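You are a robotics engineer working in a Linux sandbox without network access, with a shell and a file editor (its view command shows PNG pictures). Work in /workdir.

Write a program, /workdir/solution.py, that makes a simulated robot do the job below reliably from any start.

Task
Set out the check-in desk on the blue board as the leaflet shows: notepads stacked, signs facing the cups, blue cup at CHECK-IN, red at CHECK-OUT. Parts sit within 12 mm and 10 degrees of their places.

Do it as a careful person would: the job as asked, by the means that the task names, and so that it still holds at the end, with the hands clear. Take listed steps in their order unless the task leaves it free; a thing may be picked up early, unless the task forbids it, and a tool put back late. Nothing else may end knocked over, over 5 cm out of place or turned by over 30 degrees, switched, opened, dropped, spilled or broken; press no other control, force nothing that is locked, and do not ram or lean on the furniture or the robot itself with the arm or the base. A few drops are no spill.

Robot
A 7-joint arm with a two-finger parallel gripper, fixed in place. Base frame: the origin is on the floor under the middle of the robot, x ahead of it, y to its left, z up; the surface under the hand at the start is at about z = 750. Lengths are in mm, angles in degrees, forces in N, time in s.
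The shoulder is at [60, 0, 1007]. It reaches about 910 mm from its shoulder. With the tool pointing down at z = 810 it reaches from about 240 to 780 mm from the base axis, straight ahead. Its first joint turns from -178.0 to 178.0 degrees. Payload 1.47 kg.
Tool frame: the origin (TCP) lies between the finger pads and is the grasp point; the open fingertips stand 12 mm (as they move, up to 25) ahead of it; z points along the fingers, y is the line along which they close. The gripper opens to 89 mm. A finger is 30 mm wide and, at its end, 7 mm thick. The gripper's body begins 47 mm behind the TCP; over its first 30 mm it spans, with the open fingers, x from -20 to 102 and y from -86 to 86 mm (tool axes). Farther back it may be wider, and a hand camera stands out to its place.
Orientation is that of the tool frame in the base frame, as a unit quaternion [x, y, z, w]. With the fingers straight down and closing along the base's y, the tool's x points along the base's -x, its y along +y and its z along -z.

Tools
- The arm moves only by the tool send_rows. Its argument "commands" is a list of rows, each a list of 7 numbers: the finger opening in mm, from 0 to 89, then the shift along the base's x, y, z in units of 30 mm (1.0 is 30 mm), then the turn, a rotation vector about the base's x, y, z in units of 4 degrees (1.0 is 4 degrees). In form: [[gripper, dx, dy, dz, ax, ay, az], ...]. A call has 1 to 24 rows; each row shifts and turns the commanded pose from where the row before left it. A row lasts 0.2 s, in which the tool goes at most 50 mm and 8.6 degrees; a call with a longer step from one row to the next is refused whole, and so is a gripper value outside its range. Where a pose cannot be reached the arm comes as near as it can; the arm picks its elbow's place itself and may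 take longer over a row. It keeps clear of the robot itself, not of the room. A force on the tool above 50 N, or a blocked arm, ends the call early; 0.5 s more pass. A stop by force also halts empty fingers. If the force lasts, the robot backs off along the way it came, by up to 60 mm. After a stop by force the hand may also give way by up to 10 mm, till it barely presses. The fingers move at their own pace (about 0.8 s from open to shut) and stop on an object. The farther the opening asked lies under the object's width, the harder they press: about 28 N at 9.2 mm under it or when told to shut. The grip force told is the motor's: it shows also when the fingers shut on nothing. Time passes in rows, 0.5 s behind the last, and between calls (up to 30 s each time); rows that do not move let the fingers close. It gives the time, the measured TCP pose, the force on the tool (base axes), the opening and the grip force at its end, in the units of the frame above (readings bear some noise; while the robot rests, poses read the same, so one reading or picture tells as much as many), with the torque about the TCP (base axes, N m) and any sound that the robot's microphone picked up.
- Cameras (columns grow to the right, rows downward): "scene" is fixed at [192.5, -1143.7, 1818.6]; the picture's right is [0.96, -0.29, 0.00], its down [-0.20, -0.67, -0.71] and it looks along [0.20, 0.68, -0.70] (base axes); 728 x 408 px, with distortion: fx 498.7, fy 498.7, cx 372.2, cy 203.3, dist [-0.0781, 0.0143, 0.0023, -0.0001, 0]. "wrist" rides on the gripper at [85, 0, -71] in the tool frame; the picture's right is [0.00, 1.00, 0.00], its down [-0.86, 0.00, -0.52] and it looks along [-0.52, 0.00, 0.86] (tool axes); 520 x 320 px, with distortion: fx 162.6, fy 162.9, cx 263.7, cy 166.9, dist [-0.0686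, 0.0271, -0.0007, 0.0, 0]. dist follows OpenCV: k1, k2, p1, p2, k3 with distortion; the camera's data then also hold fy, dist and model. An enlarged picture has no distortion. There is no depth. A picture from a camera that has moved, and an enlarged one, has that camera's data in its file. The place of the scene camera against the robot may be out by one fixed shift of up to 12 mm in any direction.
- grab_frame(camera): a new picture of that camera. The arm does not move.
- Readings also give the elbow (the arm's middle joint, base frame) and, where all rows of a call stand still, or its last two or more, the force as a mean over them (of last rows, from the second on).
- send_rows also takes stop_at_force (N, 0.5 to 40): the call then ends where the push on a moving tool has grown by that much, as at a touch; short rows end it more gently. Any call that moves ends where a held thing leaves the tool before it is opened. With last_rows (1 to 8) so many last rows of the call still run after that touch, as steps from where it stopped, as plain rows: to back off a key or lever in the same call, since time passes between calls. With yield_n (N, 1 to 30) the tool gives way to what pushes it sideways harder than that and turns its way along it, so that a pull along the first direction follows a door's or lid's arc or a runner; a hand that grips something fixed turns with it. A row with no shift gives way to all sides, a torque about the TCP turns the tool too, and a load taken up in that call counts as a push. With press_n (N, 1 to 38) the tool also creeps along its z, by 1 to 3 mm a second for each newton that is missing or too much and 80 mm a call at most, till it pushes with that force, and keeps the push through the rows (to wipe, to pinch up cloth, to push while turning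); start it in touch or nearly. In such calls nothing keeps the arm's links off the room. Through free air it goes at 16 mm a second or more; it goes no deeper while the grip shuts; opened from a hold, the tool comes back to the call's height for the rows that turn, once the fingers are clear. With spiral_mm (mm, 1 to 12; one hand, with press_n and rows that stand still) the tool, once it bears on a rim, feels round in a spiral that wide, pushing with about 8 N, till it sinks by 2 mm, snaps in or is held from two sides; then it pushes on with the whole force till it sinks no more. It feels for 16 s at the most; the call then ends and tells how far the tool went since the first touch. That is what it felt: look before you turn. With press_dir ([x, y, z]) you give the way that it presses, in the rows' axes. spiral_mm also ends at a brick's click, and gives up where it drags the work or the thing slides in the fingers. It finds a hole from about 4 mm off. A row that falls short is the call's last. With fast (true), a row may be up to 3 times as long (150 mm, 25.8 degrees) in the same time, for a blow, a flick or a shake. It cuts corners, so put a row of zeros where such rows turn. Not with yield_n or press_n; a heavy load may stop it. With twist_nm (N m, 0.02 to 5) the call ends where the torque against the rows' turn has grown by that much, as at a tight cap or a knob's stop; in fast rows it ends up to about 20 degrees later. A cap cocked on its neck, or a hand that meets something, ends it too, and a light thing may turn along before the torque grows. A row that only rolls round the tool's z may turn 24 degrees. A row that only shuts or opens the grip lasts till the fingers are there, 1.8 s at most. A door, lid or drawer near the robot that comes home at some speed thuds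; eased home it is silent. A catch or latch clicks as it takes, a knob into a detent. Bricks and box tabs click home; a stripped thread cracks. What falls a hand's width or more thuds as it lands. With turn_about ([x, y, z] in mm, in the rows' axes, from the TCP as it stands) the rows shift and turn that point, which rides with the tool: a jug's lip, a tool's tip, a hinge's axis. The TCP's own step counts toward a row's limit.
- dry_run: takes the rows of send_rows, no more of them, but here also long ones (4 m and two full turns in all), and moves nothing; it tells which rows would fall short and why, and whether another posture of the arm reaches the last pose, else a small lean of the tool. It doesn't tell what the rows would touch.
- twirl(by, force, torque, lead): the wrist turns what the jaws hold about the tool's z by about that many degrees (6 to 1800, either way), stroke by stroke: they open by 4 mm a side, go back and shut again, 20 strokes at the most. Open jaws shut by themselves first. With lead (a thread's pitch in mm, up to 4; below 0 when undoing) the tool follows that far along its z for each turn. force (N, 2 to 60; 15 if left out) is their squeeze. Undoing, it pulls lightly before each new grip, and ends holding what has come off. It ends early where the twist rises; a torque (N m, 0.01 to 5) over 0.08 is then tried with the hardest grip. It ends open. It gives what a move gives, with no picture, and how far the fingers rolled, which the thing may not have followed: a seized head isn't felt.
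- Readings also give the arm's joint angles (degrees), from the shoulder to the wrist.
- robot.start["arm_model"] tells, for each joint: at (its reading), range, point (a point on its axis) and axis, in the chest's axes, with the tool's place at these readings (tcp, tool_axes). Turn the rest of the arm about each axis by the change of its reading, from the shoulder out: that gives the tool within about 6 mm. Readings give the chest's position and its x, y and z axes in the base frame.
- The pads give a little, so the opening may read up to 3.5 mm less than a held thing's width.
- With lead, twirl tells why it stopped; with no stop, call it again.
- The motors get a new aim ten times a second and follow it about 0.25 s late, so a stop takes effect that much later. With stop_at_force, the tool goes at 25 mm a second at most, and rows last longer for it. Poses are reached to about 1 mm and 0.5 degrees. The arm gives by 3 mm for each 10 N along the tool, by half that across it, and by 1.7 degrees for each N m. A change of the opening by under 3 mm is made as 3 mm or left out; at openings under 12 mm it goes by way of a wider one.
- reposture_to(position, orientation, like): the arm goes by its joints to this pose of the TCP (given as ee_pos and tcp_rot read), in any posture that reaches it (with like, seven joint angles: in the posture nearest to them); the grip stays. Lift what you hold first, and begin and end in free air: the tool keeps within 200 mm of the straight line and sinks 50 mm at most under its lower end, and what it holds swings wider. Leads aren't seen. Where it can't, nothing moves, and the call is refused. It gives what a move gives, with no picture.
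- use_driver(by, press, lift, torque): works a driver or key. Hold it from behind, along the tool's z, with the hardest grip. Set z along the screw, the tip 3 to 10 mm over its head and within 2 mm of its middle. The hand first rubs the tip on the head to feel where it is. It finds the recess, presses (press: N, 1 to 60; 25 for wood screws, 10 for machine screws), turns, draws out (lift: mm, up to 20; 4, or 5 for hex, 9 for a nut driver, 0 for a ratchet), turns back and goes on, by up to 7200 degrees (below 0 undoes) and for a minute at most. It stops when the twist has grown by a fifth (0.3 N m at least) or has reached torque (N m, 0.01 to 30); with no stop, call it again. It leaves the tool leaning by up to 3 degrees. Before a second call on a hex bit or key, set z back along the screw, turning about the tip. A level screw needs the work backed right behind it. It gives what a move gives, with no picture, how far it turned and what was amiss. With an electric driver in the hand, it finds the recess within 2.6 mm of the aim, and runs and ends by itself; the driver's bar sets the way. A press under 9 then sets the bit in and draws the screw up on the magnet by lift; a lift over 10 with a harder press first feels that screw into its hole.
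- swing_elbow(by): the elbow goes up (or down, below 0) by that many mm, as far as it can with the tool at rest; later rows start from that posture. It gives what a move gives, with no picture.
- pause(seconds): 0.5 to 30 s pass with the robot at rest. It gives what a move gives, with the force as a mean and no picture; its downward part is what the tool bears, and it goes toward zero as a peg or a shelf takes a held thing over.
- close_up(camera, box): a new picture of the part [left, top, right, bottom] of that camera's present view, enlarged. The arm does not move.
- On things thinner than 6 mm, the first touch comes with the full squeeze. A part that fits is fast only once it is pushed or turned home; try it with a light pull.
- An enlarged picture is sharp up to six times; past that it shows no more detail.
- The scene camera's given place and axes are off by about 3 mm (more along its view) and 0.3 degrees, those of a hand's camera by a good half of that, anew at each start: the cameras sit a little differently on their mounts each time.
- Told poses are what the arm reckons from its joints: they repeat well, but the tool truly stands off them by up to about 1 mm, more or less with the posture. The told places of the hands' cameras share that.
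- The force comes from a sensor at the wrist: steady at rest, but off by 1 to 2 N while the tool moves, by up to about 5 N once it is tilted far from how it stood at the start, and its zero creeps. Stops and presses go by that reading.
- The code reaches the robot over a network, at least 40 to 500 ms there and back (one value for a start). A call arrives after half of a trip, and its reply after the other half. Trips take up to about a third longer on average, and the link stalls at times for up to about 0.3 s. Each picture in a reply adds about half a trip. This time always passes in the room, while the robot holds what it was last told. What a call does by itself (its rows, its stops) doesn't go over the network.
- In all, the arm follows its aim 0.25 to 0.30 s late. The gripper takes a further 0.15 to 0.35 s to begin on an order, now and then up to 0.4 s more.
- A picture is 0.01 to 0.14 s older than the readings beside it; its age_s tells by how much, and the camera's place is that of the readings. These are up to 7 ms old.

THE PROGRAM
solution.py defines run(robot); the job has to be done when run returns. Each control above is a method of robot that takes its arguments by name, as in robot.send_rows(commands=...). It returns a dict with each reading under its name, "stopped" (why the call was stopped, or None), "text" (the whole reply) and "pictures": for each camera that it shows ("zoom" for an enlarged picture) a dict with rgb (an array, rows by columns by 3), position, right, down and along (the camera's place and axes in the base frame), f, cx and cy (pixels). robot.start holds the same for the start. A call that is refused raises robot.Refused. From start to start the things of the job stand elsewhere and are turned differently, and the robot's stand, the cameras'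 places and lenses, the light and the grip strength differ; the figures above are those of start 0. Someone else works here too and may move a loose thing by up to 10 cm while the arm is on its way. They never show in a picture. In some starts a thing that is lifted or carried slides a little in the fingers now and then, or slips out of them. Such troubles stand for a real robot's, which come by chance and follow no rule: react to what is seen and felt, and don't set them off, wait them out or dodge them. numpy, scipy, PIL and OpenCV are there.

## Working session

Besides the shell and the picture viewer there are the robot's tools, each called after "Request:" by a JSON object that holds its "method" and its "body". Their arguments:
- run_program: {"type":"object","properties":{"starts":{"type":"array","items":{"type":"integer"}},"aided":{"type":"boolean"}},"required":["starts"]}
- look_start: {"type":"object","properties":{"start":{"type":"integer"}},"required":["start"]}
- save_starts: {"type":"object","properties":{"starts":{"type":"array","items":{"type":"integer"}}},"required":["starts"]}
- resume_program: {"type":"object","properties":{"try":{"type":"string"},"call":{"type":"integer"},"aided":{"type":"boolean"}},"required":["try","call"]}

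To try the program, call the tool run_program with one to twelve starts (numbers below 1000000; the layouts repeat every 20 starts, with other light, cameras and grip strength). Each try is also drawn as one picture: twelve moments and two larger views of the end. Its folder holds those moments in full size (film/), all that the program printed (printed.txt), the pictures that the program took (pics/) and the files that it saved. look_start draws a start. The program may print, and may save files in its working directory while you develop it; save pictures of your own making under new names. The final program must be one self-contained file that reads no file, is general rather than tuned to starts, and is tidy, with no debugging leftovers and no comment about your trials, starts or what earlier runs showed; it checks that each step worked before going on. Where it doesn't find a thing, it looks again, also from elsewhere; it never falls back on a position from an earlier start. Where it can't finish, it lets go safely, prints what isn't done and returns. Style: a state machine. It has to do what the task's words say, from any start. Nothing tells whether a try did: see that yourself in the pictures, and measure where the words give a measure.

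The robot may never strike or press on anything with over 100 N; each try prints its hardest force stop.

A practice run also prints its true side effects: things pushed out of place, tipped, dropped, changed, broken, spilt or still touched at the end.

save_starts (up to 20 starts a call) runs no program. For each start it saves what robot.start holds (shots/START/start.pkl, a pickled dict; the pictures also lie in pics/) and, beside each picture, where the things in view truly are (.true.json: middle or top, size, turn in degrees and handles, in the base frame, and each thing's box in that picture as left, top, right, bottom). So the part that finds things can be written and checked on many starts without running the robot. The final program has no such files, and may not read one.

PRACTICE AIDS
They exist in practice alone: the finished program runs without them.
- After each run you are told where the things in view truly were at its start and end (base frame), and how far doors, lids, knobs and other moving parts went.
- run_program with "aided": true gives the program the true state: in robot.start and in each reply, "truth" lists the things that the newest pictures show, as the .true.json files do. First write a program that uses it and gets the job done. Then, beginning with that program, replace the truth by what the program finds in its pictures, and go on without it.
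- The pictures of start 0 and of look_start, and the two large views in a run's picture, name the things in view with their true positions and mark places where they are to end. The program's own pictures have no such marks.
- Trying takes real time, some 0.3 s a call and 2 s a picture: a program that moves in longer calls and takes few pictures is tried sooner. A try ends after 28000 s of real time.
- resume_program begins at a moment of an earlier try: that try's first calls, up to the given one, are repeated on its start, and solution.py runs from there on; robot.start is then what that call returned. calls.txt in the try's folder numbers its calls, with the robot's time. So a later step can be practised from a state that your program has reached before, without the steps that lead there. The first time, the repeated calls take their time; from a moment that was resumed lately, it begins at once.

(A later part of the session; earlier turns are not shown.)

```bash
cd /workdir; cat src/a_core.py
```

```text
"""Sets out the check-in desk on the blue board, in the order of the leaflet."""
import itertools
from dataclasses import dataclass
from enum import Enum
from functools import cached_property

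import cv2
import numpy as np
from scipy.spatial import ConvexHull
from scipy.spatial.transform import Rotation

# --------------------------------------------------------------------------
# Frames (4 x 4 matrices; mm and degrees)
# --------------------------------------------------------------------------


def shift(x=0.0, y=0.0, z=0.0):
    T = np.eye(4)
    T[:3, 3] = x, y, z
    return T


def turn(axis, angle):
    T = np.eye(4)
    T[:3, :3] = Rotation.from_euler(axis, angle, degrees=True).as_matrix()
    return T


def flat(x, y, z, yaw):
    return shift(x, y, z) @ turn("z", yaw)


def apply(T, points):
    return np.asarray(points, float) @ T[:3, :3].T + T[:3, 3]


def inverse(T):
    return np.linalg.inv(T)


def wrap(angle):
    return (angle + 180.0) % 360.0 - 180.0


def yaw_of(T):
    return np.degrees(np.arctan2(T[1, 0], T[0, 0]))


def difference(A, B):
    """The shift and the rotation vector that lead from frame A to frame B."""
    return B[:3, 3] - A[:3, 3], Rotation.from_matrix(B[:3, :3] @ A[:3, :3].T).as_rotvec(degrees=True)


def blend(A, B, t):
    move, spin = difference(A, B)
    T = shift(*(A[:3, 3] + t * move))
    T[:3, :3] = Rotation.from_rotvec(t * spin, degrees=True).as_matrix() @ A[:3, :3]
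    return T


def line(A, B, step=20.0, swing=5.0):
    """Frames from A (left out) to B, no farther apart than the given step and swing."""
    move, spin = difference(A, B)
    n = max(1, int(np.ceil(max(np.linalg.norm(move) / step, np.linalg.norm(spin) / swing))))
    return [blend(A, B, (i + 1) / n) for i in range(n)]


def leaning(heading, lean, roll=0.0):
    """The tool pointing down, its tip swung towards `heading` by `lean`, the camera on that side."""
    return turn("z", heading) @ turn("y", -lean) @ turn("x", 180) @ turn("z", roll)


# --------------------------------------------------------------------------
# Shapes of the parts, and their places as the leaflet shows them
# --------------------------------------------------------------------------

TABLE = 750.0
BOARD_THICKNESS = 6.0
RAIL_HEIGHT = 24.0
RACK_BACK = 185.5
PAD_DEPTH, PAD_WIDTH, PAD_THICKNESS = 177.0, 210.0, 5.6
PAD_REST, SIGN_REST = 40.0, 20.0
SIGN_DEPTH, SIGN_WIDTH, SIGN_FACE, SIGN_LEAN = 67.0, 206.0, 55.5, 34.0
HOLDER_FLOOR, NESTING = 4.0, 8.3


def box(x0, x1, y0, y1, z0, z1):
    return "box", np.array([x0 + x1, y0 + y1, z0 + z1]) / 2, np.array([x1 - x0, y1 - y0, z1 - z0]) / 2


def drum(radius, z0, z1):
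    return "drum", np.array([0, 0, z0 + z1]) / 2, np.array([radius, radius, (z1 - z0) / 2])


# A part's frame lies in the middle of its foot, with x pointing away from the robot once it is placed.
SOLIDS = {
    "pot": [drum(46, 0, 100)],
    "eraser": [box(-70, 70, -26, 26, 0, 38)],
    "notepad": [box(-89, 89, -105, 105, 0, 6)],
    "sign": [box(-34, 34, -103, 103, 0, 2), box(-34, -14, -103, 103, 0, 28), box(-18, 0, -103, 103, 0, 47)],
    "holder": [drum(30, 0, 31)],
    "cup": [drum(29, 0, 40), drum(34, 40, 80)],
    "gel": [drum(21, 0, 80), drum(13, 80, 104)],
    "notepad rest": [box(-60, 60, -68, 68, -PAD_REST, 0)],
    "sign rest": [box(-40, 40, -68, 68, -SIGN_REST, 0)],
    "rack": [box(24, RACK_BACK, 52, 68, 0, RAIL_HEIGHT), box(24, RACK_BACK, -68, -52, 0, RAIL_HEIGHT),
             box(RACK_BACK, RACK_BACK + 10, -105, 105, 0, 40)],
    "board": [box(-130, 200, -230, 230, -50, 0)],
    "floor": [box(-2000, 2000, -2000, 2000, -500, 0)],
    "robot": [(shape, middle + offset, half) for offset, (shape, middle, half) in (
        ((60, 0, 0), drum(66, 700, 1067)), ((-105, 178, 0), drum(30, 700, 1600)),
        ((0, 0, 0), box(-140, 160, -125, 235, 600, 742)))],
    "screen": [box(0, 200, -270, 270, -50, 300)],
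}
MAST = np.array([(-105, 178, 740), (-105, 178, 1600)])
ROBOT = [("robot", np.eye(4))]
ROUND = ("pot", "holder", "cup", "gel")
PAD_PLACE = RACK_BACK - PAD_DEPTH / 2
OVERHANG = {"lower notepad": 16, "upper notepad": 32}   # how far short of its place each is set down

# Name, kind and place in the board's frame, in the order of the leaflet's steps.
LEAFLET = [
    ("pen pot", "pot", (115, 200, 0)),
    ("eraser", "eraser", (115, -200, 0)),
    ("lower notepad", "notepad", (PAD_PLACE, 0, RAIL_HEIGHT)),
    ("upper notepad", "notepad", (PAD_PLACE, 0, RAIL_HEIGHT + PAD_THICKNESS)),
    ("CHECK-IN sign", "sign", (-50, 150, 0)),
    ("CHECK-OUT sign", "sign", (-50, -150, 0)),
    ("CHECK-IN holder", "holder", (-140, 150, 0)),
    ("CHECK-OUT holder", "holder", (-140, -150, 0)),
    ("blue cup", "cup", (-140, 150, HOLDER_FLOOR)),
    ("red cup", "cup", (-140, -150, HOLDER_FLOOR)),
    ("hand gel", "gel", (-140, 0, 0)),
]


def distance(obstacles, points):
    """Distance from each point to the nearest of the obstacles, given as (kind, frame)."""
    nearest = np.full(points.shape[:-1], np.inf)
    for kind, T in obstacles:
        local = (points - T[:3, 3]) @ T[:3, :3]
        for shape, middle, half in SOLIDS[kind]:
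            d = np.abs(local - middle)
            if shape == "drum":
                d = np.stack([np.hypot(d[..., 0], d[..., 1]), d[..., 2]], -1) - half[1:]
            else:
                d = d - half
            nearest = np.minimum(nearest, np.linalg.norm(np.maximum(d, 0), axis=-1) + np.minimum(d.max(-1), 0))
    return nearest


def hull_points(kind):
    """Points on the outside of a part, as rows of x, y, z and a radius of zero."""
    points = []
    for shape, middle, half in SOLIDS[kind]:
        if shape == "drum":
            angles = np.radians(np.arange(0, 360, 30))
            unit = [(np.cos(a), np.sin(a), z) for a in angles for z in (-1, 0, 1)] + [(0, 0, -1)]
        else:
            unit = list(itertools.product(*(np.linspace(-1, 1, 2 + int(h / 13)) for h in half)))
        points.append(middle + half * np.array(unit))
    return np.pad(np.vstack(points), ((0, 0), (0, 1)))


# --------------------------------------------------------------------------
# Model of the hand and the arm
# --------------------------------------------------------------------------

CAMERA_IN_TOOL = np.array([85.0, 0.0, -71.0])
WRIST_IN_TOOL = np.array([0.0, 0.0, -247.0])
FINGER_WIDTH = 30.0


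def fingertip(opening):
    """How far the fingertips stand ahead of the TCP."""
    return float(np.interp(opening, [0, 25, 50, 70, 89], [24, 24, 22, 18.5, 12]))


def hand_points(opening):
    """Spheres (x, y, z, radius in the tool frame) that outline the hand."""
    tip, half = fingertip(opening), opening / 2
    knuckle_y = np.interp(opening, [4, 25, 50, 89], [54, 63, 73, 86])
    knuckle_z = np.interp(opening, [4, 25, 50, 89], [-39, -42, -52, -70])
    side = [(x, half + y, tip - z, 0) for x in (-15, 0, 15) for y in (0, 7) for z in (0, 20, 40)]
    side += [(x, half + 14, tip - z, 0) for x in (-8, 8) for z in (9, 28)]
    side += [(0, half + 12, tip - 47, 10), (0, half + 26, tip - 60, 9),
             (0, knuckle_y - 5, knuckle_z - 5, 7), (0, knuckle_y - 9, knuckle_z - 18, 8)]
    side += [(x * hx, y, z, 8) for z, hx in ((-55, 16), (-80, 20), (-110, 25), (-145, 29))
             for x in (-1, 0, 1) for y in (15, 42)]
    side += [(-55, 17, z, 0) for z in (-82, -120)]
    side = np.array(side, float)
    rest = [(91, 0, -84, 23), (60, 0, -110, 10), (0, 0, -180, 48), (0, 0, -220, 46), (0, 0, -260, 50)]
    return np.vstack([side, side * [1, -1, 1, 1], rest])


def clearance(obstacles, frames, spheres):
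    """The least gap between the obstacles and the spheres, for each of the frames that carry them."""
    frames = np.reshape(frames, (-1, 4, 4))
    points = spheres[:, :3] @ frames[:, :3, :3].transpose(0, 2, 1) + frames[:, None, :3, 3]
    return (distance(obstacles, points) - spheres[:, 3]).min(1)


class Kinematics:
    """Forward and inverse kinematics for many postures at once."""

    def __init__(self, start):
        model = start["arm_model"]
        chest = shift(*start["chest position"])
        chest[:3, :3] = np.array(start["chest axes"], float).T
        self.zero = np.array(model["at"], float)
        self.low, self.high = np.array(model["range"], float).T
        self.points = apply(chest, model["point"])
        axes = np.array(model["axis"], float) @ chest[:3, :3].T
        self.axes = axes / np.linalg.norm(axes, axis=1, keepdims=True)
        self.tool = shift(*apply(chest, model["tcp"]))
        self.tool[:3, :3] = Rotation.from_matrix(chest[:3, :3] @ np.array(model["tool_axes"], float).T).as_matrix()
        self.shoulder = self.points[1]

    def forward(self, q):
        """Tool frames, and a point and the axis of each joint."""
        R, t = np.tile(np.eye(3), (len(q), 1, 1)), np.zeros((len(q), 3))
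        points, axes = [], []
        for i in range(7):
            points.append(R @ self.points[i] + t)
            axes.append(R @ self.axes[i])
            R = R @ Rotation.from_rotvec(np.outer(q[:, i] - self.zero[i], self.axes[i]), degrees=True).as_matrix()
            t = points[-1] - R @ self.points[i]
        T = np.tile(np.eye(4), (len(q), 1, 1))
        T[:, :3, :3], T[:, :3, 3] = R, t
        return T @ self.tool, np.stack(points, 1), np.stack(axes, 1)

    def solve(self, goal, q, rounds=40):
        """Postures near q that reach the goal, with the elbow kept up; and by how much they miss it."""
        q = np.array(q, float)
        for i in range(rounds + 1):
            T, points, axes = self.forward(q)
            spin = Rotation.from_matrix(goal[:3, :3] @ T[:, :3, :3].transpose(0, 2, 1)).as_rotvec()
            error = np.hstack([goal[:3, 3] - T[:, :3, 3], 200 * spin])
            if i == rounds:
                return q, np.linalg.norm(error, axis=1)
            J = np.concatenate([np.cross(axes, T[:, None, :3, 3] - points), 200 * axes], 2).transpose(0, 2, 1)
            J_inv = J.transpose(0, 2, 1) @ np.linalg.inv(J @ J.transpose(0, 2, 1) + 50 * np.eye(6))
            wish = 0.3 * (np.clip(self.low + 20 - q, 0, None) - np.clip(q - self.high + 20, 0, None))
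            wish[:, 2] -= 0.15 * q[:, 2]
            wish = wish[..., None] * (i < rounds - 2)
            step = (np.degrees(J_inv @ error[..., None]) + wish - J_inv @ J @ wish)[..., 0]
            step *= 20 / np.maximum(np.abs(step).max(1, keepdims=True), 20)
            q = np.clip(q + step, self.low + 2, self.high - 2)

    def bearing(self, point):
        return np.degrees(np.arctan2(point[1] - self.shoulder[1], point[0] - self.shoulder[0]))

    def postures(self, goal):
        """The distinct elbow-up postures that reach the goal."""
        heading = self.bearing(apply(goal, WRIST_IN_TOOL))
        seeds = [(heading, 10, 0, 110, q5, q6, q7)
                 for q5, q6 in ((0, 60), (0, -40), (90, 70), (-90, 70), (70, -60), (-70, -60)) for q7 in (-100, 0, 100)]
        q, miss = self.solve(goal, seeds)
        found = []
        for posture in q[(miss < 1) & (np.abs(q[:, 2]) < 60)]:
            if all(np.abs(posture - other).max() > 25 for other in found):
                found.append(posture)
        return np.reshape(found, (-1, 7))

    def follow(self, frames, q):
        """Postures along a path (step, posture, joint) from each first posture, and the strain of each."""
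        track, strain = [], np.zeros(len(q))
        for T in frames:
            reached, miss = self.solve(T, q, 5)
            margin = np.minimum(reached - self.low, self.high - reached)
            strain = np.maximum(strain, 10 * miss + np.clip(np.abs(reached - q).max(1) - 12, 0, None)
                                + np.clip([25, 20, 25, 8, 25, 15, 30] - margin, 0, None).sum(1)
                                + 0.5 * np.clip(45 - reached[:, 3], 0, None))
            q = reached
            track.append(q)
        return np.array(track), strain

    def forearm_clearance(self, obstacles, q):
        _, points, axes = self.forward(q)
        spheres = [points[:, 4] - axes[:, 4] * back for back in (0, 70, 140, 210)]
        return (distance(obstacles, np.stack(spheres, 1)) - [60, 48, 48, 52]).min(1)

    def elbow_clearance(self, q):
        return (distance(ROBOT, self.forward(q)[1][:, 2:4]) - [30, 58]).min(1)


# --------------------------------------------------------------------------
# Moving the arm
# --------------------------------------------------------------------------


class Trouble(Exception):
    """A step did not go as planned."""


class Arm:
    def __init__(self, robot):
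        self.robot = robot
        self.model = Kinematics(robot.start)
        self.reading = robot.start
        self.opening = float(robot.start["width"])

    @property
    def pose(self):
        T = shift(*self.reading["ee_pos"])
        T[:3, :3] = Rotation.from_quat(self.reading["tcp_rot"]).as_matrix()
        return T

    @property
    def joints(self):
        return np.array(self.reading["joint angles"], float)

    @property
    def width(self):
        return self.reading["width"]

    @property
    def force(self):
        return np.array(self.reading["contact_force"], float)

    def rows(self, frames):
        rows, last = [], self.pose
        for goal in frames:
            for T in line(last, goal, 45, 8):
                move, spin = difference(last, T)
                rows.append([self.opening, *(move / 30).tolist(), *(spin / 4).tolist()])
                last = T
        return rows

    def follow(self, frames, **guard):
        """Runs through the frames, one a row. Tells why it was stopped, or None."""
        rows = self.rows(frames) + [[self.opening] + [0.0] * 6]
        for i in range(0, len(rows), 24):
            self.reading = self.robot.send_rows(commands=rows[i:i + 24], **guard)
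            if self.reading["stopped"]:
                DBG("stopped:", self.reading["stopped"], self.reading["ee_pos"], self.force)
                return self.reading["stopped"]
        DBG("  at", np.round(frames[-1][:3, 3], 1), "err", *np.round(difference(frames[-1], self.pose), 1), "F", self.force, "w", self.width, "q", self.joints.round().astype(int))
        return None

    def move(self, goal, step=25.0, swing=5.0, **guard):
        return self.follow(line(self.pose, goal, step, swing), **guard)

    def misses(self, goal, by=4.0):
        move, spin = difference(self.pose, goal)
        return np.linalg.norm(move) > by or np.linalg.norm(spin) > by / 2

    def grip(self, opening):
        self.opening = float(opening)
        self.reading = self.robot.send_rows(commands=[[self.opening] + [0.0] * 6] * 3)
        DBG("  grip", opening, "->", self.width, self.reading["gripper_force"], "F", self.force, self.reading["wrist_torque"], self.reading["ee_pos"])
        return self.width

    def rest(self, seconds=0.5):
        self.reading = self.robot.pause(seconds=seconds)

    def reposture(self, goal, q):
        self.reading = self.robot.reposture_to(
            position=goal[:3, 3].tolist(), orientation=Rotation.from_matrix(goal[:3, :3]).as_quat().tolist(),
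            like=np.round(q, 1).tolist())
        DBG("  repo", np.round(goal[:3, 3], 1), "err", *np.round(difference(goal, self.pose), 1), "want", np.round(q).astype(int), "q", self.joints.round().astype(int), self.reading["stopped"])
        return self.reading["stopped"]
```

```bash
cd /workdir; cat src/b_plan.py
```

```text
# --------------------------------------------------------------------------
# Grasps and paths
# --------------------------------------------------------------------------


@dataclass
class Grasp:
    """One way to take and set down a part. Frames are the tool's, relative to the part at rest."""
    way_in: list          # the hovering place, the place round the part, and any move before the jaws shut
    hold: np.ndarray      # relative to the part while it is carried
    landing: np.ndarray   # where the part touches down
    way_out: list         # after the jaws have opened
    opening: float        # on the way in
    squeeze: float        # the opening asked while the part is held
    release: float        # on the way out
    width: tuple          # the range that the opening reads while the part is held
    cost: float = 0.0


def plain_grasp(hold, rise, opening, squeeze, width, cost):
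    hover = shift(0, 0, rise) @ hold
    return Grasp([hover, hold], hold, hold, [hover], opening, squeeze, opening, width, cost)


def wall_grasps(radius, height, depth, taper, opening, width):
    """Pinches of a round wall, one finger inside, the tips `depth` below the rim."""
    grasps = []
    for heading, side, lean in itertools.product(range(0, 360, 15), (1, -1), (0, 12, 24, 34)):
        hold = (turn("z", heading) @ shift(0, side * radius, height) @ turn("x", -side * taper)
                @ shift(0, 0, -depth / 2) @ leaning(0, lean) @ shift(0, 0, depth / 2 - fingertip(0)))
        grasps.append(plain_grasp(hold, depth + 45, opening, 0, width, lean / 8))
    return grasps


def outer_grasps(headings, leans, height, bite, size, opening, squeeze, rise, along=(0,)):
    """Grips across a part from above that bear at `height`, with the tips `bite` beyond that."""
    return [plain_grasp(turn("z", heading) @ shift(x, 0, height) @ leaning(0, lean) @ shift(0, 0, bite - fingertip(size)),
                        rise, opening, squeeze, (size - 9, size + 5), lean / 8 + abs(x) / 10)
            for heading, lean, x in itertools.product(headings, leans, along)]


def sign_grasps():
    """Pinches of the sign's face; the card is never squeezed edge to edge.

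    Where the arm cannot reach along the face's slope, the closing jaws tip the sign onto its front edge."""
    grasps = []
    for tip, along, slant, side in itertools.product((0, 17, 34), range(-75, 76, 25), (0, 15, 30, 45, 55), (1, -1)):
        on_face = shift(0, along, SIGN_FACE - 12) @ leaning(90 * side, slant) @ shift(0, 0, 8 - fingertip(0))
        face, tipped = (shift(-SIGN_DEPTH / 2) @ turn("y", SIGN_LEAN - t) for t in (0, tip))
        hold, entry = face @ on_face, tipped @ on_face
        opening = 22 + 1.8 * SIGN_FACE * np.sin(np.radians(tip))
        grasps.append(Grasp([shift(*tipped[:3, 2] * 65) @ entry, entry], hold, hold, [shift(*face[:3, 2] * 65) @ hold],
                            opening, 0, 20, (0.25, 4), abs(along) / 20 + slant / 15 + tip / 6))
    return grasps


def notepad_grasps(overhang):
    """Pinches of the notepad's near edge, which is set down `overhang` short of its place.

    The hand is too deep to lie level over the desk. It comes in pitched down and lifts the edge on its
    lower finger till pad and jaws are parallel; it sets the far edge down first and rolls out the same way."""
    grasps = []
    for pitch, skew, roll in itertools.product((12, 20, 28), (0, -15, 15, -28, 28, -38, 38), (90, -90)):
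        def jaws(angle, under):
            """The tool, pitched by the angle, with the edge that far under its middle plane."""
            bite = 24 - 0.15 * abs(skew)
            return turn("y", angle) @ shift(0, 0, under) @ leaning(skew, 90, roll) @ shift(0, 0, bite - fingertip(0))

        def tilted(pivot):
            return shift(pivot - PAD_DEPTH / 2) @ turn("y", pitch) @ shift(-pivot)

        edge = shift(-PAD_DEPTH / 2)
        entry = edge @ jaws(25, 10)
        lifted = tilted(PAD_DEPTH / 2 + 60) @ jaws(0, PAD_THICKNESS / 2)
        down = shift(-overhang, 0, -1) @ edge @ jaws(34, 13)
        grasps.append(Grasp([shift(-50, 0, 25) @ entry, entry, lifted], edge @ jaws(0, PAD_THICKNESS / 2),
                            shift(-overhang) @ tilted(PAD_DEPTH) @ jaws(0, PAD_THICKNESS / 2),
                            [down, shift(-38, 0, 12) @ down], 28, 0, 26, (1.5, 9), (pitch - 12) / 6 + abs(skew) / 5))
    return grasps


def grasps_for(name, kind):
    every_way = range(0, 360, 15)
    if kind == "pot":
        return wall_grasps(44, 100, 30, 3.5, 26, (0.25, 10))
    if kind == "eraser":
        return outer_grasps((0, 180), (0, 12, 24), 22, 10, 52, 72, 40, 70, along=(-10, 0, 10))
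    if kind == "notepad":
        return notepad_grasps(OVERHANG[name])
    if kind == "sign":
        return sign_grasps()
    if kind == "holder":
        return outer_grasps(every_way, (0, 12, 24, 34), 22, 9, 60, 76, 50, 60)
    if name == "red cup":
        return outer_grasps(every_way, (0,), 78.5, 4.5, 68, 80, 62, 45)
    if kind == "cup":
        return outer_grasps(every_way, (0, 12, 24), 80, 16, 68, 84, 62, 65)
    return outer_grasps(every_way, (0, 12, 24, 34), 62, 10, 42, 62, 30, 85)


def load_points(kind, grasp):
    """The hand with the part in it."""
    part = hull_points(kind)
    part[:, :3] = apply(inverse(grasp.hold), part[:, :3])
    return np.vstack([hand_points(grasp.width[1]), part])


def through(frames, step=20.0, swing=5.0):
    return frames[:1] + [T for A, B in zip(frames, frames[1:]) for T in line(A, B, step, swing)]


@dataclass
class Plan:
    grasp: Grasp
    goal: np.ndarray      # the part's frame when it is set down; a round part may be turned as suits the arm
    posture: np.ndarray   # at the hovering place
    cost: float


class Planner:
    def __init__(self, model):
        self.model = model

    def arc(self, A, B, bulge):
        """The tool's level way from A to over B, with the wrist going round the robot's column."""
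        wrists = [apply(T, WRIST_IN_TOOL)[:2] - self.model.shoulder[:2] for T in (A, B)]
        radius = [np.hypot(*wrist) for wrist in wrists]
        bearing = [np.arctan2(wrist[1], wrist[0]) for wrist in wrists]
        aside = (B - A)[1::-1, 3] * (1, -1) / (np.linalg.norm((B - A)[:2, 3]) + 50)
        span = max(np.linalg.norm((B - A)[:2, 3]), np.hypot((bearing[1] - bearing[0]) * max(radius), radius[1] - radius[0]))
        n = int(max(np.hypot(span, 2.5 * bulge) / 22, np.linalg.norm(difference(A, B)[1]) / 4, abs(bearing[1] - bearing[0]) * 15, 3))
        spin, frames = wrap(yaw_of(B @ inverse(A))), []
        for t in np.linspace(0, 1, n + 1):
            t = 0.5 * t + 0.5 * t * t * (3 - 2 * t)
            T = turn("z", t * spin) @ blend(A, turn("z", -spin) @ B, t)
            angle, r = np.interp(t, (0, 1), bearing), np.interp(t, (0, 1), radius)
            wrist = self.model.shoulder[:2] + r * np.array([np.cos(angle), np.sin(angle)]) + bulge * np.sin(np.pi * t) * aside
            T[:3, 3] = *(wrist - (T[:3, :3] @ WRIST_IN_TOOL)[:2]), min(A[2, 3], B[2, 3])
            frames.append(T)
        return np.array(frames)

    @staticmethod
    def rises(frames, spheres, obstacles, gap):
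        """By how much each frame has to be raised for the spheres to clear the obstacles."""
        rises, raised = np.full(len(frames), 256.0), frames.copy()
        for step in (128, 64, 32, 16, 8, 4):
            raised[:, 2, 3] = frames[:, 2, 3] + rises - step
            rises -= step * (clearance(obstacles, raised, spheres) > gap)
        return rises

    def carry(self, A, B, spheres, obstacles, bulge=0, gap=22.0):
        """A way from A to over B that is no higher than the obstacles call for, or None."""
        frames = self.arc(A, B, bulge)
        rises = self.rises(frames, spheres, obstacles, gap)
        if rises.max() == 256:
            return None
        rises[[0, -1]] = np.maximum(rises[[0, -1]], [A[2, 3], B[2, 3]] - frames[0, 2, 3])
        apart = np.abs(np.arange(len(frames))[:, None] - np.arange(len(frames)))
        frames[:, 2, 3] += (rises - 14 * np.clip(apart - 1, 0, None)).max(1)
        return line(A, frames[0], 15)[:-1] + list(frames)

    def lowest_carry(self, A, q, B, kind, grasp, obstacles):
        """Of the ways that the arm can follow from the posture q, the one that keeps the part lowest and nearest to the board."""
        spheres, board = load_points(kind, grasp), [("board", T) for name, T in obstacles if name == "rack"]
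        ways = []
        for bulge in (0, -70, 70, -140, 140, -210, 210):
            way = self.carry(A, B, spheres, obstacles, bulge)
            if way is not None and (not bulge or clearance(ROBOT, way, spheres).min() > 25):
                part = (np.array(way) @ inverse(grasp.hold))[:, :3, 3]
                exposure = (part[:, 2] - TABLE + 0.5 * distance(board, part * (1, 1, 0) + (0, 0, TABLE)).clip(0)).mean()
                strain = self.strain(way + line(way[-1], B), np.array([q]), obstacles)[0]
                if strain < 100:
                    ways.append((exposure * (0.5 + len(way) / 50) + 2 * strain, way))
        return min(ways, key=lambda way: way[0])[1] if ways else None

    def strain(self, frames, q, obstacles):
        """How hard it is for the arm to follow the frames, from each of the first postures."""
        track, strain = self.model.follow(frames, q)
        forearm, elbow = (gaps.reshape(track.shape[:2]).min(0) for gaps in (
            self.model.forearm_clearance(obstacles + ROBOT, track.reshape(-1, 7)), self.model.elbow_clearance(track.reshape(-1, 7))))
        return (strain + np.clip(25 - forearm, 0, None) + 100 * (forearm < 3) + np.clip(10 - elbow, 0, None) / 4
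                + np.abs(track[..., [4, 6]]).max(0).sum(1) / 100)

    def best_posture(self, frames, obstacles):
        """The first posture from which the arm follows the frames most easily, and its strain."""
        q = self.model.postures(frames[0])
        if not len(q):
            return None, np.inf
        strain = self.strain(frames, q, obstacles)
        return q[strain.argmin()], strain.min()

    def end_cost(self, part, frames, openings, obstacles):
        """For each grasp, how cramped and how awkward the hand is in its frames at one end of the way."""
        tools = part @ np.array(frames)
        things = ROBOT + [o for o in obstacles if o[0] != "floor" and np.linalg.norm((o[1] - part)[:2, 3]) < 500]
        gap = np.zeros(len(tools))
        for opening in set(openings):
            some = np.array(openings) == opening
            gaps = clearance(things, tools[some], hand_points(opening))
            gap[some] = gaps.reshape(-1, tools.shape[1]).min(1)
        tools = tools[:, -1]
        wrists = tools[:, :3, 3] + tools[:, :3, :3] @ WRIST_IN_TOOL - self.model.shoulder
        reach = np.linalg.norm(wrists, axis=1)
        camera_side = (tools[:, :2, 0] * wrists[:, :2]).sum(1) / np.linalg.norm(wrists[:, :2], axis=1)
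        return (np.clip(20 - gap, 0, None) ** 2 / 20 + np.clip(reach - 640, 0, None) / 10 + 1 - camera_side
                + 100 * ((gap < 1) | (reach > 725)))

    def plans(self, kind, source, target, grasps, at_source, at_target, on_the_way):
        """Grasps and postures that suit both ends of the way, the best first."""
        swung = self.model.bearing(target[:3, 3]) - self.model.bearing(source[:3, 3]) + yaw_of(source) - yaw_of(target)
        spins = [swung + extra for extra in (0, -30, 30, -60, 60)] if kind in ROUND else [0]
        first = self.end_cost(source, [g.way_in[:2] for g in grasps], [g.opening for g in grasps], at_source)
        options = []
        for spin in spins:
            last = self.end_cost(target @ turn("z", spin), [[g.way_out[0], g.landing] for g in grasps],
                                 [g.release for g in grasps], at_target)
            costs = first + last + [g.cost for g in grasps] + abs(spin - spins[0]) / 60
            options += [(cost, i, spin) for i, cost in enumerate(costs) if cost < 100]
        found = []
        for cost, i, spin in sorted(options)[:40]:
            if found and cost + 3 > min(plan.cost for plan in found):
                break
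            g, goal = grasps[i], target @ turn("z", spin)
            way = self.carry(source @ g.way_in[-1], goal @ g.landing, load_points(kind, g), on_the_way)
            if way is not None:
                frames = (through([source @ T for T in g.way_in]) + way[:-1]
                          + through([way[-1]] + [goal @ T for T in [g.landing] + g.way_out]))
                posture, strain = self.best_posture(frames, on_the_way)
                if strain < 100:
                    found.append(Plan(g, goal, posture, cost + strain))
        found.sort(key=lambda plan: plan.cost)
        DBG("  plans", len(found), [(round(float(b.cost), 1), round(b.grasp.cost, 1), b.grasp.opening, np.round(b.grasp.hold[:3, 2], 2).tolist(), np.round(b.grasp.hold[:3, 3]).tolist(), b.posture.round().tolist()) for b in found[:1]])
        return found

    def swing_is_free(self, q0, q1, spheres, obstacles):
        """Whether the arm stays clear when its joints go evenly from one posture to the other."""
        q = np.linspace(q0, q1, int(np.abs(q1 - q0).max() / 3) + 2)
        tools, steps = self.model.forward(q)[0], np.arange(len(q))
        to_things, to_robot = (np.minimum(clearance(things, tools, spheres), self.model.forearm_clearance(things, q))
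                               for things in (obstacles, ROBOT))
        for gaps, margin in ((to_things, 45), (to_robot, 15), (self.model.elbow_clearance(q), 8)):
            needed = np.minimum(margin, np.minimum(gaps[0] - 3 + 1.5 * steps, gaps[-1] - 3 + 1.5 * steps[::-1]))
            if (gaps < needed).any():
                return False
        return True

    def route(self, start, q0, goal, q1, spheres, obstacles):
        """How far to rise before and to sink after a swing, and the postures that the swing goes through."""
        rises = (0, 50, 100, 160, 220)
        ends = []
        for T, q in ((start, q0), (goal, q1)):
            raised = [(0, q)]
            for rise in rises[1:]:
                (q,), (miss,) = self.model.solve(shift(0, 0, rise) @ T, [q], 12)
                if miss > 2 or self.model.forearm_clearance(ROBOT, q[None])[0] < 5:
                    break
                raised.append((rise, q))
            ends.append(raised)
        pairs = sorted(itertools.product(*ends), key=lambda pair: pair[0][0] + pair[1][0])
        for share in (None, 0.5, 0.0, 1.0):
            for (up, first), (down, last) in pairs:
                postures = [first, last]
                if share is not None:
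                    between = first + share * (last - first)
                    bearing = np.clip(self.model.bearing(blend(start, goal, share)[:3, 3]), -70, 70)
                    postures.insert(1, np.array([bearing, -10, 0, 110, between[4] / 2, 60, between[6]]))
                if all(self.swing_is_free(a, b, spheres, obstacles) for a, b in zip(postures, postures[1:])):
                    return up, postures[1:], down
        return None
```

```bash
cd /workdir; cat src/g_job.py
```

```text
# --------------------------------------------------------------------------
# Taking pictures
# --------------------------------------------------------------------------

# Bearing and radius round the shoulder, height, lean and roll of the tool.
SURVEY = [(25, 290, 1010, 0, -135), (-40, 290, 1010, 0, 135), (-50, 400, 1060, 30, 0),
          (-8, 560, 1050, 15, 0), (-8, 400, 1070, 35, 0), (40, 400, 1060, 30, 0)]
SECOND_SURVEY = [(60, 380, 1100, 25, 0), (15, 490, 1080, 25, 0), (-30, 490, 1080, 25, 0),
                 (-70, 380, 1100, 25, 0), (-15, 270, 1060, 0, 135)]


class Eyes:
    def __init__(self, robot, arm):
        self.robot, self.arm = robot, arm
        self.cameras = {name: Camera(np.eye(4), np.ones(3, np.float32)) for name in MOUNT_PLAY}
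        self.whole = {name: View(robot.start["pictures"][name], camera, []) for name, camera in self.cameras.items()}
        self.mount = inverse(arm.pose) @ self.whole["wrist"].told

    def enlarged(self, name, low, high):
        picture = self.robot.close_up(camera=name, box=np.r_[low, high].tolist())["pictures"]["zoom"]
        bodies = [apply(self.arm.pose, body) for body in hand_bodies(self.arm.width)]
        if name == "scene":
            bodies += arm_bodies(self.arm.model, self.arm.joints)
        return View(picture, self.cameras[name], bodies)

    def view_of(self, name, points):
        """An enlarged picture that takes in the points."""
        whole = self.whole[name]
        frame = self.arm.pose @ self.mount if name == "wrist" else whole.told
        pixels = np.clip(whole.project(points, frame @ whole.camera.correction), 0, whole.size)
        low, high = pixels.min(0), pixels.max(0)
        half = np.clip(((high - low) / whole.size).max(), 1 / 6, 1) * whole.size / 2
        middle = np.clip((low + high) / 2, half, whole.size - half)
        return self.enlarged(name, middle - half, middle + half)

    def close_look(self, look, frame):
        corners = apply(frame, np.vstack([piece.corners for piece in look]))
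        points = np.vstack([corners + offset for offset in 18 * np.vstack([np.eye(3), -np.eye(3)])[[0, 1, 3, 4]]])
        return [self.view_of(name, points) for name in self.cameras]

    def sweep(self):
        """What the hand's camera sees beyond the fingers, in three enlarged pictures."""
        size = self.whole["wrist"].size
        return [self.enlarged("wrist", size * (left, 0.08), size * (left + 0.54, 0.62)) for left in (0, 0.23, 0.46)]

    def overview(self):
        return self.view_of("scene", np.array(list(itertools.product((200, 820), (-680, 520), (TABLE, TABLE + 100)))))


# --------------------------------------------------------------------------
# The job
# --------------------------------------------------------------------------

MAX_TRIES, MAX_SEARCHES, MAX_TROUBLES = 5, 8, 25


class State(Enum):
    SURVEY, CHOOSE, SEARCH, APPROACH, TAKE, CARRY, SET_DOWN, PUSH, VERIFY, RECOVER, INSPECT, FINISH, END = range(13)


class Job:
    """Each state is the method of its name, and returns the next state."""

    def __init__(self, robot):
        self.robot = robot
        self.arm = Arm(robot)
        self.eyes = Eyes(robot, self.arm)
        self.planner = Planner(self.arm.model)
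        self.desk = self.part = self.plan = None
        self.holding = False
        self.inspected = False
        self.way_back = []     # frames that lead the empty hand out from among the parts
        self.troubles = 0

    def run(self):
        state = State.SURVEY
        while state is not State.END:
            DBG("STATE", state.name, self.part and self.part.name, self.arm.reading["time"])
            try:
                state = getattr(self, state.name.lower())()
            except (Trouble, self.robot.Refused) as trouble:
                print(f"{state.name.lower()}: {trouble}")
                self.troubles += 1
                state = State.RECOVER if self.troubles < MAX_TROUBLES else State.END if state is State.FINISH else State.FINISH
        self.report()

    # Moves

    def go(self, goal, step=25.0, swing=5.0, **guard):
        stopped = self.arm.move(goal, step, swing, **guard)
        if stopped or self.arm.misses(goal):
            raise Trouble(stopped or "a pose is out of reach")

    def rise(self, height):
        """Goes straight up till the hand is over the height, or as far as the arm reaches."""
        lowest = apply(self.arm.pose, hand_points(self.arm.width)[:, :3])[:, 2].min()
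        for rise in np.arange(height - lowest, 0, -20):
            goal = shift(0, 0, rise) @ self.arm.pose
            if self.arm.model.solve(goal, [self.arm.joints], 15)[1][0] < 2:
                return self.go(goal, 35)

    def travel(self, goal, posture):
        """Takes the empty hand to a frame in a given posture."""
        arm = self.arm
        obstacles = self.desk.obstacles() if self.desk else [("floor", shift(0, 0, TABLE + 120))]
        route = self.planner.route(arm.pose, arm.joints, goal, posture, hand_points(arm.opening), obstacles)
        if route is None:
            raise Trouble("there is no free way")
        rise, postures, _ = route
        if rise:
            self.go(shift(0, 0, rise) @ arm.pose, 40)
        for last in postures:
            for q in np.linspace(arm.joints, last, int(np.abs(last - arm.joints).max() / 60) + 2)[1:]:
                frames = arm.model.forward(np.linspace(arm.joints, q, 16)[1:])[0]
                try:
                    stopped = arm.reposture(frames[-1], q)
                except self.robot.Refused:
                    stopped = arm.follow(frames)
                if stopped:
                    raise Trouble(stopped)
        self.go(goal, 30)

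    def reach(self, goal):
        posture, _ = self.planner.best_posture([goal], self.desk.obstacles() if self.desk else [])
        if posture is None:
            raise Trouble("a pose is out of reach")
        self.travel(goal, posture)

    # Looking

    def look_from(self, viewpoints):
        self.rise(TABLE + 150)
        views = []
        for bearing, radius, height, lean, roll in viewpoints:
            self.reach(flat(*self.arm.model.shoulder[:2], height, bearing) @ shift(radius) @ leaning(0, lean, roll))
            views += self.eyes.sweep()
        return views + [self.eyes.overview()]

    def viewpoints_over(self, point):
        bearing, radius = self.arm.model.bearing(point), np.linalg.norm((point - self.arm.model.shoulder)[:2])
        if radius < 500:
            return [(bearing + 10 * side, np.clip(radius - 50, 270, 420), 1020, 0, -135 * side) for side in (-1, 1)]
        return [(bearing + 12 * side, np.clip(radius - 140, 380, 540), 1060, 25, 0) for side in (-1, 1)]

    def confirm(self, part, within=15.0):
        """Looks at the part from where the hand is. If it is not about where it should be, it counts as lost."""
        sighting = self.desk.sight(part, self.eyes.close_look(self.desk.look(part), part.frame), part.frame, 10)
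        DBG("  confirm", part.name, sighting.frame, round(sighting.edges, 2), round(sighting.colours, 2), round(sighting.coverage, 2), np.round(part.offset(sighting.frame), 1))
        if sighting.score < CONVINCING or part.offset(sighting.frame)[0] > within:
            self.desk.doubt(part)
            return False
        self.desk.note(part, sighting.frame)
        return True

    def grips(self):
        """Whether the readings tell of the planned part between the fingers."""
        low, high = self.plan.grasp.width
        return low < self.arm.width < high and self.arm.reading["gripper_force"] > 0.4

    # States

    def survey(self):
        views = []
        for viewpoints in (SURVEY, SECOND_SURVEY):
            views += self.look_from(viewpoints)
            board = find_board(views, self.eyes.cameras)
            if board is not None:
                self.desk = Desk(board)
                self.desk.find(views)
                return State.CHOOSE
        return State.FINISH

    def choose(self):
        desk = self.desk
        if any(not part.located and part.searches < MAX_SEARCHES for part in desk.parts):
            return State.SEARCH
        for part in desk.parts:
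            base = desk.part(GOES_ON.get(part.name))
            if part.located and part.tries < MAX_TRIES and not desk.is_placed(part) and (base is None or desk.is_placed(base, 10, 8)):
                self.part, self.inspected = part, False
                part.tries += 1
                return State.APPROACH
        return State.FINISH if self.inspected else State.INSPECT

    def search(self):
        missing = [part for part in self.desk.parts if not part.located and part.searches < MAX_SEARCHES]
        near = [self.viewpoints_over(part.frame[:3, 3]) for part in missing[:1] if part.frame is not None]
        views = []
        for viewpoints in near + [SURVEY, SECOND_SURVEY]:
            views += self.look_from(viewpoints)
            self.desk.find(views)
            if all(part.located for part in missing):
                break
        for part in missing:
            part.searches += 1 if part.located else MAX_SEARCHES // 2
        return State.CHOOSE

    def approach(self):
        desk, part = self.desk, self.part
        target = desk.target(part)
        plans = self.planner.plans(part.kind, part.frame, target, grasps_for(part.name, part.kind), desk.around(part, part.frame),
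                                   desk.around(part, target), desk.obstacles(desk.moving_with(part)))
        if not plans:
            part.tries = MAX_TRIES
            return State.CHOOSE
        self.plan = plans[0]
        self.arm.grip(self.plan.grasp.opening)
        self.travel(part.frame @ self.plan.grasp.way_in[0], self.plan.posture)
        return State.TAKE if self.confirm(part) else State.SEARCH

    def take(self):
        part, grasp = self.part, self.plan.grasp
        self.way_back = [part.frame @ grasp.way_in[0]]
        self.go(self.way_back[0])
        self.go(part.frame @ grasp.way_in[1], 10, stop_at_force=6)
        if not self.confirm(part, 5):
            raise Trouble(f"the {part.name} has moved")
        for T in grasp.way_in[1:]:
            self.way_back.insert(0, self.arm.pose)
            self.go(part.frame @ T, 4, 2)
        self.arm.grip(grasp.squeeze)
        if not self.grips():
            raise Trouble(f"the fingers did not get the {part.name}")
        self.holding = True
        return State.CARRY

    def carry(self):
        desk, part, grasp = self.desk, self.part, self.plan.grasp
        self.way_back = []
        self.go(shift(0, 0, 15) @ self.arm.pose, 5)
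        way = self.planner.lowest_carry(self.arm.pose, self.arm.joints, self.plan.goal @ grasp.landing, part.kind, grasp,
                                        desk.obstacles(desk.moving_with(part)))
        if way is None:
            raise Trouble("there is no free way")
        stopped = self.arm.follow(way)
        if stopped or not self.grips() or self.arm.misses(way[-1]):
            raise Trouble(stopped or f"the {part.name} did not come along")
        return State.SET_DOWN

    def set_down(self):
        desk, part, grasp = self.desk, self.part, self.plan.grasp
        goal = self.plan.goal
        landing = goal @ grasp.landing
        if self.arm.pose[2, 3] > landing[2, 3] + 35:
            self.go(shift(0, 0, 35) @ landing, 15)
        self.arm.move(shift(0, 0, -1) @ landing, 5, stop_at_force=3)
        if self.arm.pose[2, 3] > landing[2, 3] + (15 if part.kind == "cup" else 30):
            raise Trouble(f"the {part.name} touched down too early")
        self.arm.grip(grasp.release)
        self.holding = False
        if part is desk.red:
            desk.nested = False
        desk.note(part, goal)
        self.way_back = [goal @ T for T in grasp.way_out]
        self.back_out(5 if part.kind == "notepad" else 15)
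        return State.PUSH if part.kind == "notepad" else State.VERIFY

    def back_out(self, step):
        while self.way_back:
            self.go(self.way_back.pop(0), step, 2.5)

    def push(self):
        """Slides a notepad home against the rack's back with both fingertips, which also squares it."""
        part, opening = self.part, 70
        home = part.place @ shift(-PAD_DEPTH / 2 - FINGER_WIDTH / 2, 0, fingertip(opening) - 3) @ leaning(0, 0)
        start = part.place @ shift(-OVERHANG[part.name] - 12) @ inverse(part.place) @ home
        self.reach(shift(0, 0, 100) @ start)
        self.arm.grip(opening)
        self.way_back = [shift(0, 0, 100) @ start]
        self.go(shift(0, 0, 25) @ start)
        self.go(start, 10, stop_at_force=5)
        self.arm.move(blend(start, home, 1.1), 4, stop_at_force=4)
        self.way_back = [blend(self.arm.pose, start, 0.3), shift(0, 0, 100) @ blend(self.arm.pose, start, 0.3)]
        self.back_out(20)
        return State.VERIFY

    def verify(self):
        self.confirm(self.part)
        return State.CHOOSE

    def recover(self):
        if self.desk is None:
            return State.SURVEY
        if self.holding:
            self.let_go()
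        elif self.way_back and self.plan:
            self.arm.grip(self.plan.grasp.opening)
        self.back_out(10)
        if self.part:
            self.desk.doubt(self.part)
        return State.CHOOSE

    def let_go(self):
        """Ends a carry that has failed: notes where the part fell, or puts it back."""
        part, grasp = self.part, self.plan.grasp
        self.holding = False
        self.arm.rest()
        if self.grips():
            origin = part.frame @ grasp.way_in[-1]
            self.arm.move(shift(0, 0, 25) @ self.arm.pose, 10)
            way = self.planner.carry(self.arm.pose, origin, load_points(part.kind, grasp), self.desk.obstacles(self.desk.moving_with(part)))
            if way is not None and not self.arm.follow(way):
                self.arm.move(shift(0, 0, -1) @ origin, 5, stop_at_force=3)
                self.way_back = [part.frame @ T for T in grasp.way_in[-2::-1]]
            else:
                self.arm.move(shift(0, 0, TABLE - self.arm.pose[2, 3]) @ self.arm.pose, 5, stop_at_force=3)
        if not self.way_back:
            fallen = self.arm.pose @ inverse(grasp.hold)
            self.desk.note(part, flat(*fallen[:2, 3], self.desk.levels(part.kind, fallen[:3, 3]).min(), yaw_of(fallen)))
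        self.arm.grip(grasp.opening)

    def inspect(self):
        views = self.look_from(SURVEY)
        for part in [part for part in self.desk.parts if not self.desk.is_covered(part)]:
            part.located = False
        self.desk.find(views)
        self.inspected = True
        return State.CHOOSE

    def finish(self):
        if self.holding:
            self.let_go()
        self.back_out(10)
        self.rise(TABLE + 200)
        return State.END

    def report(self):
        if self.desk is None:
            print("Nothing is done: the board was not found.")
            return
        undone = [part.name for part in self.desk.parts if not self.desk.is_placed(part, 12, 10)]
        print("Not in place: " + ", ".join(undone) + "." if undone else "The desk is set out.")


def run(robot):
    Job(robot).run()
```

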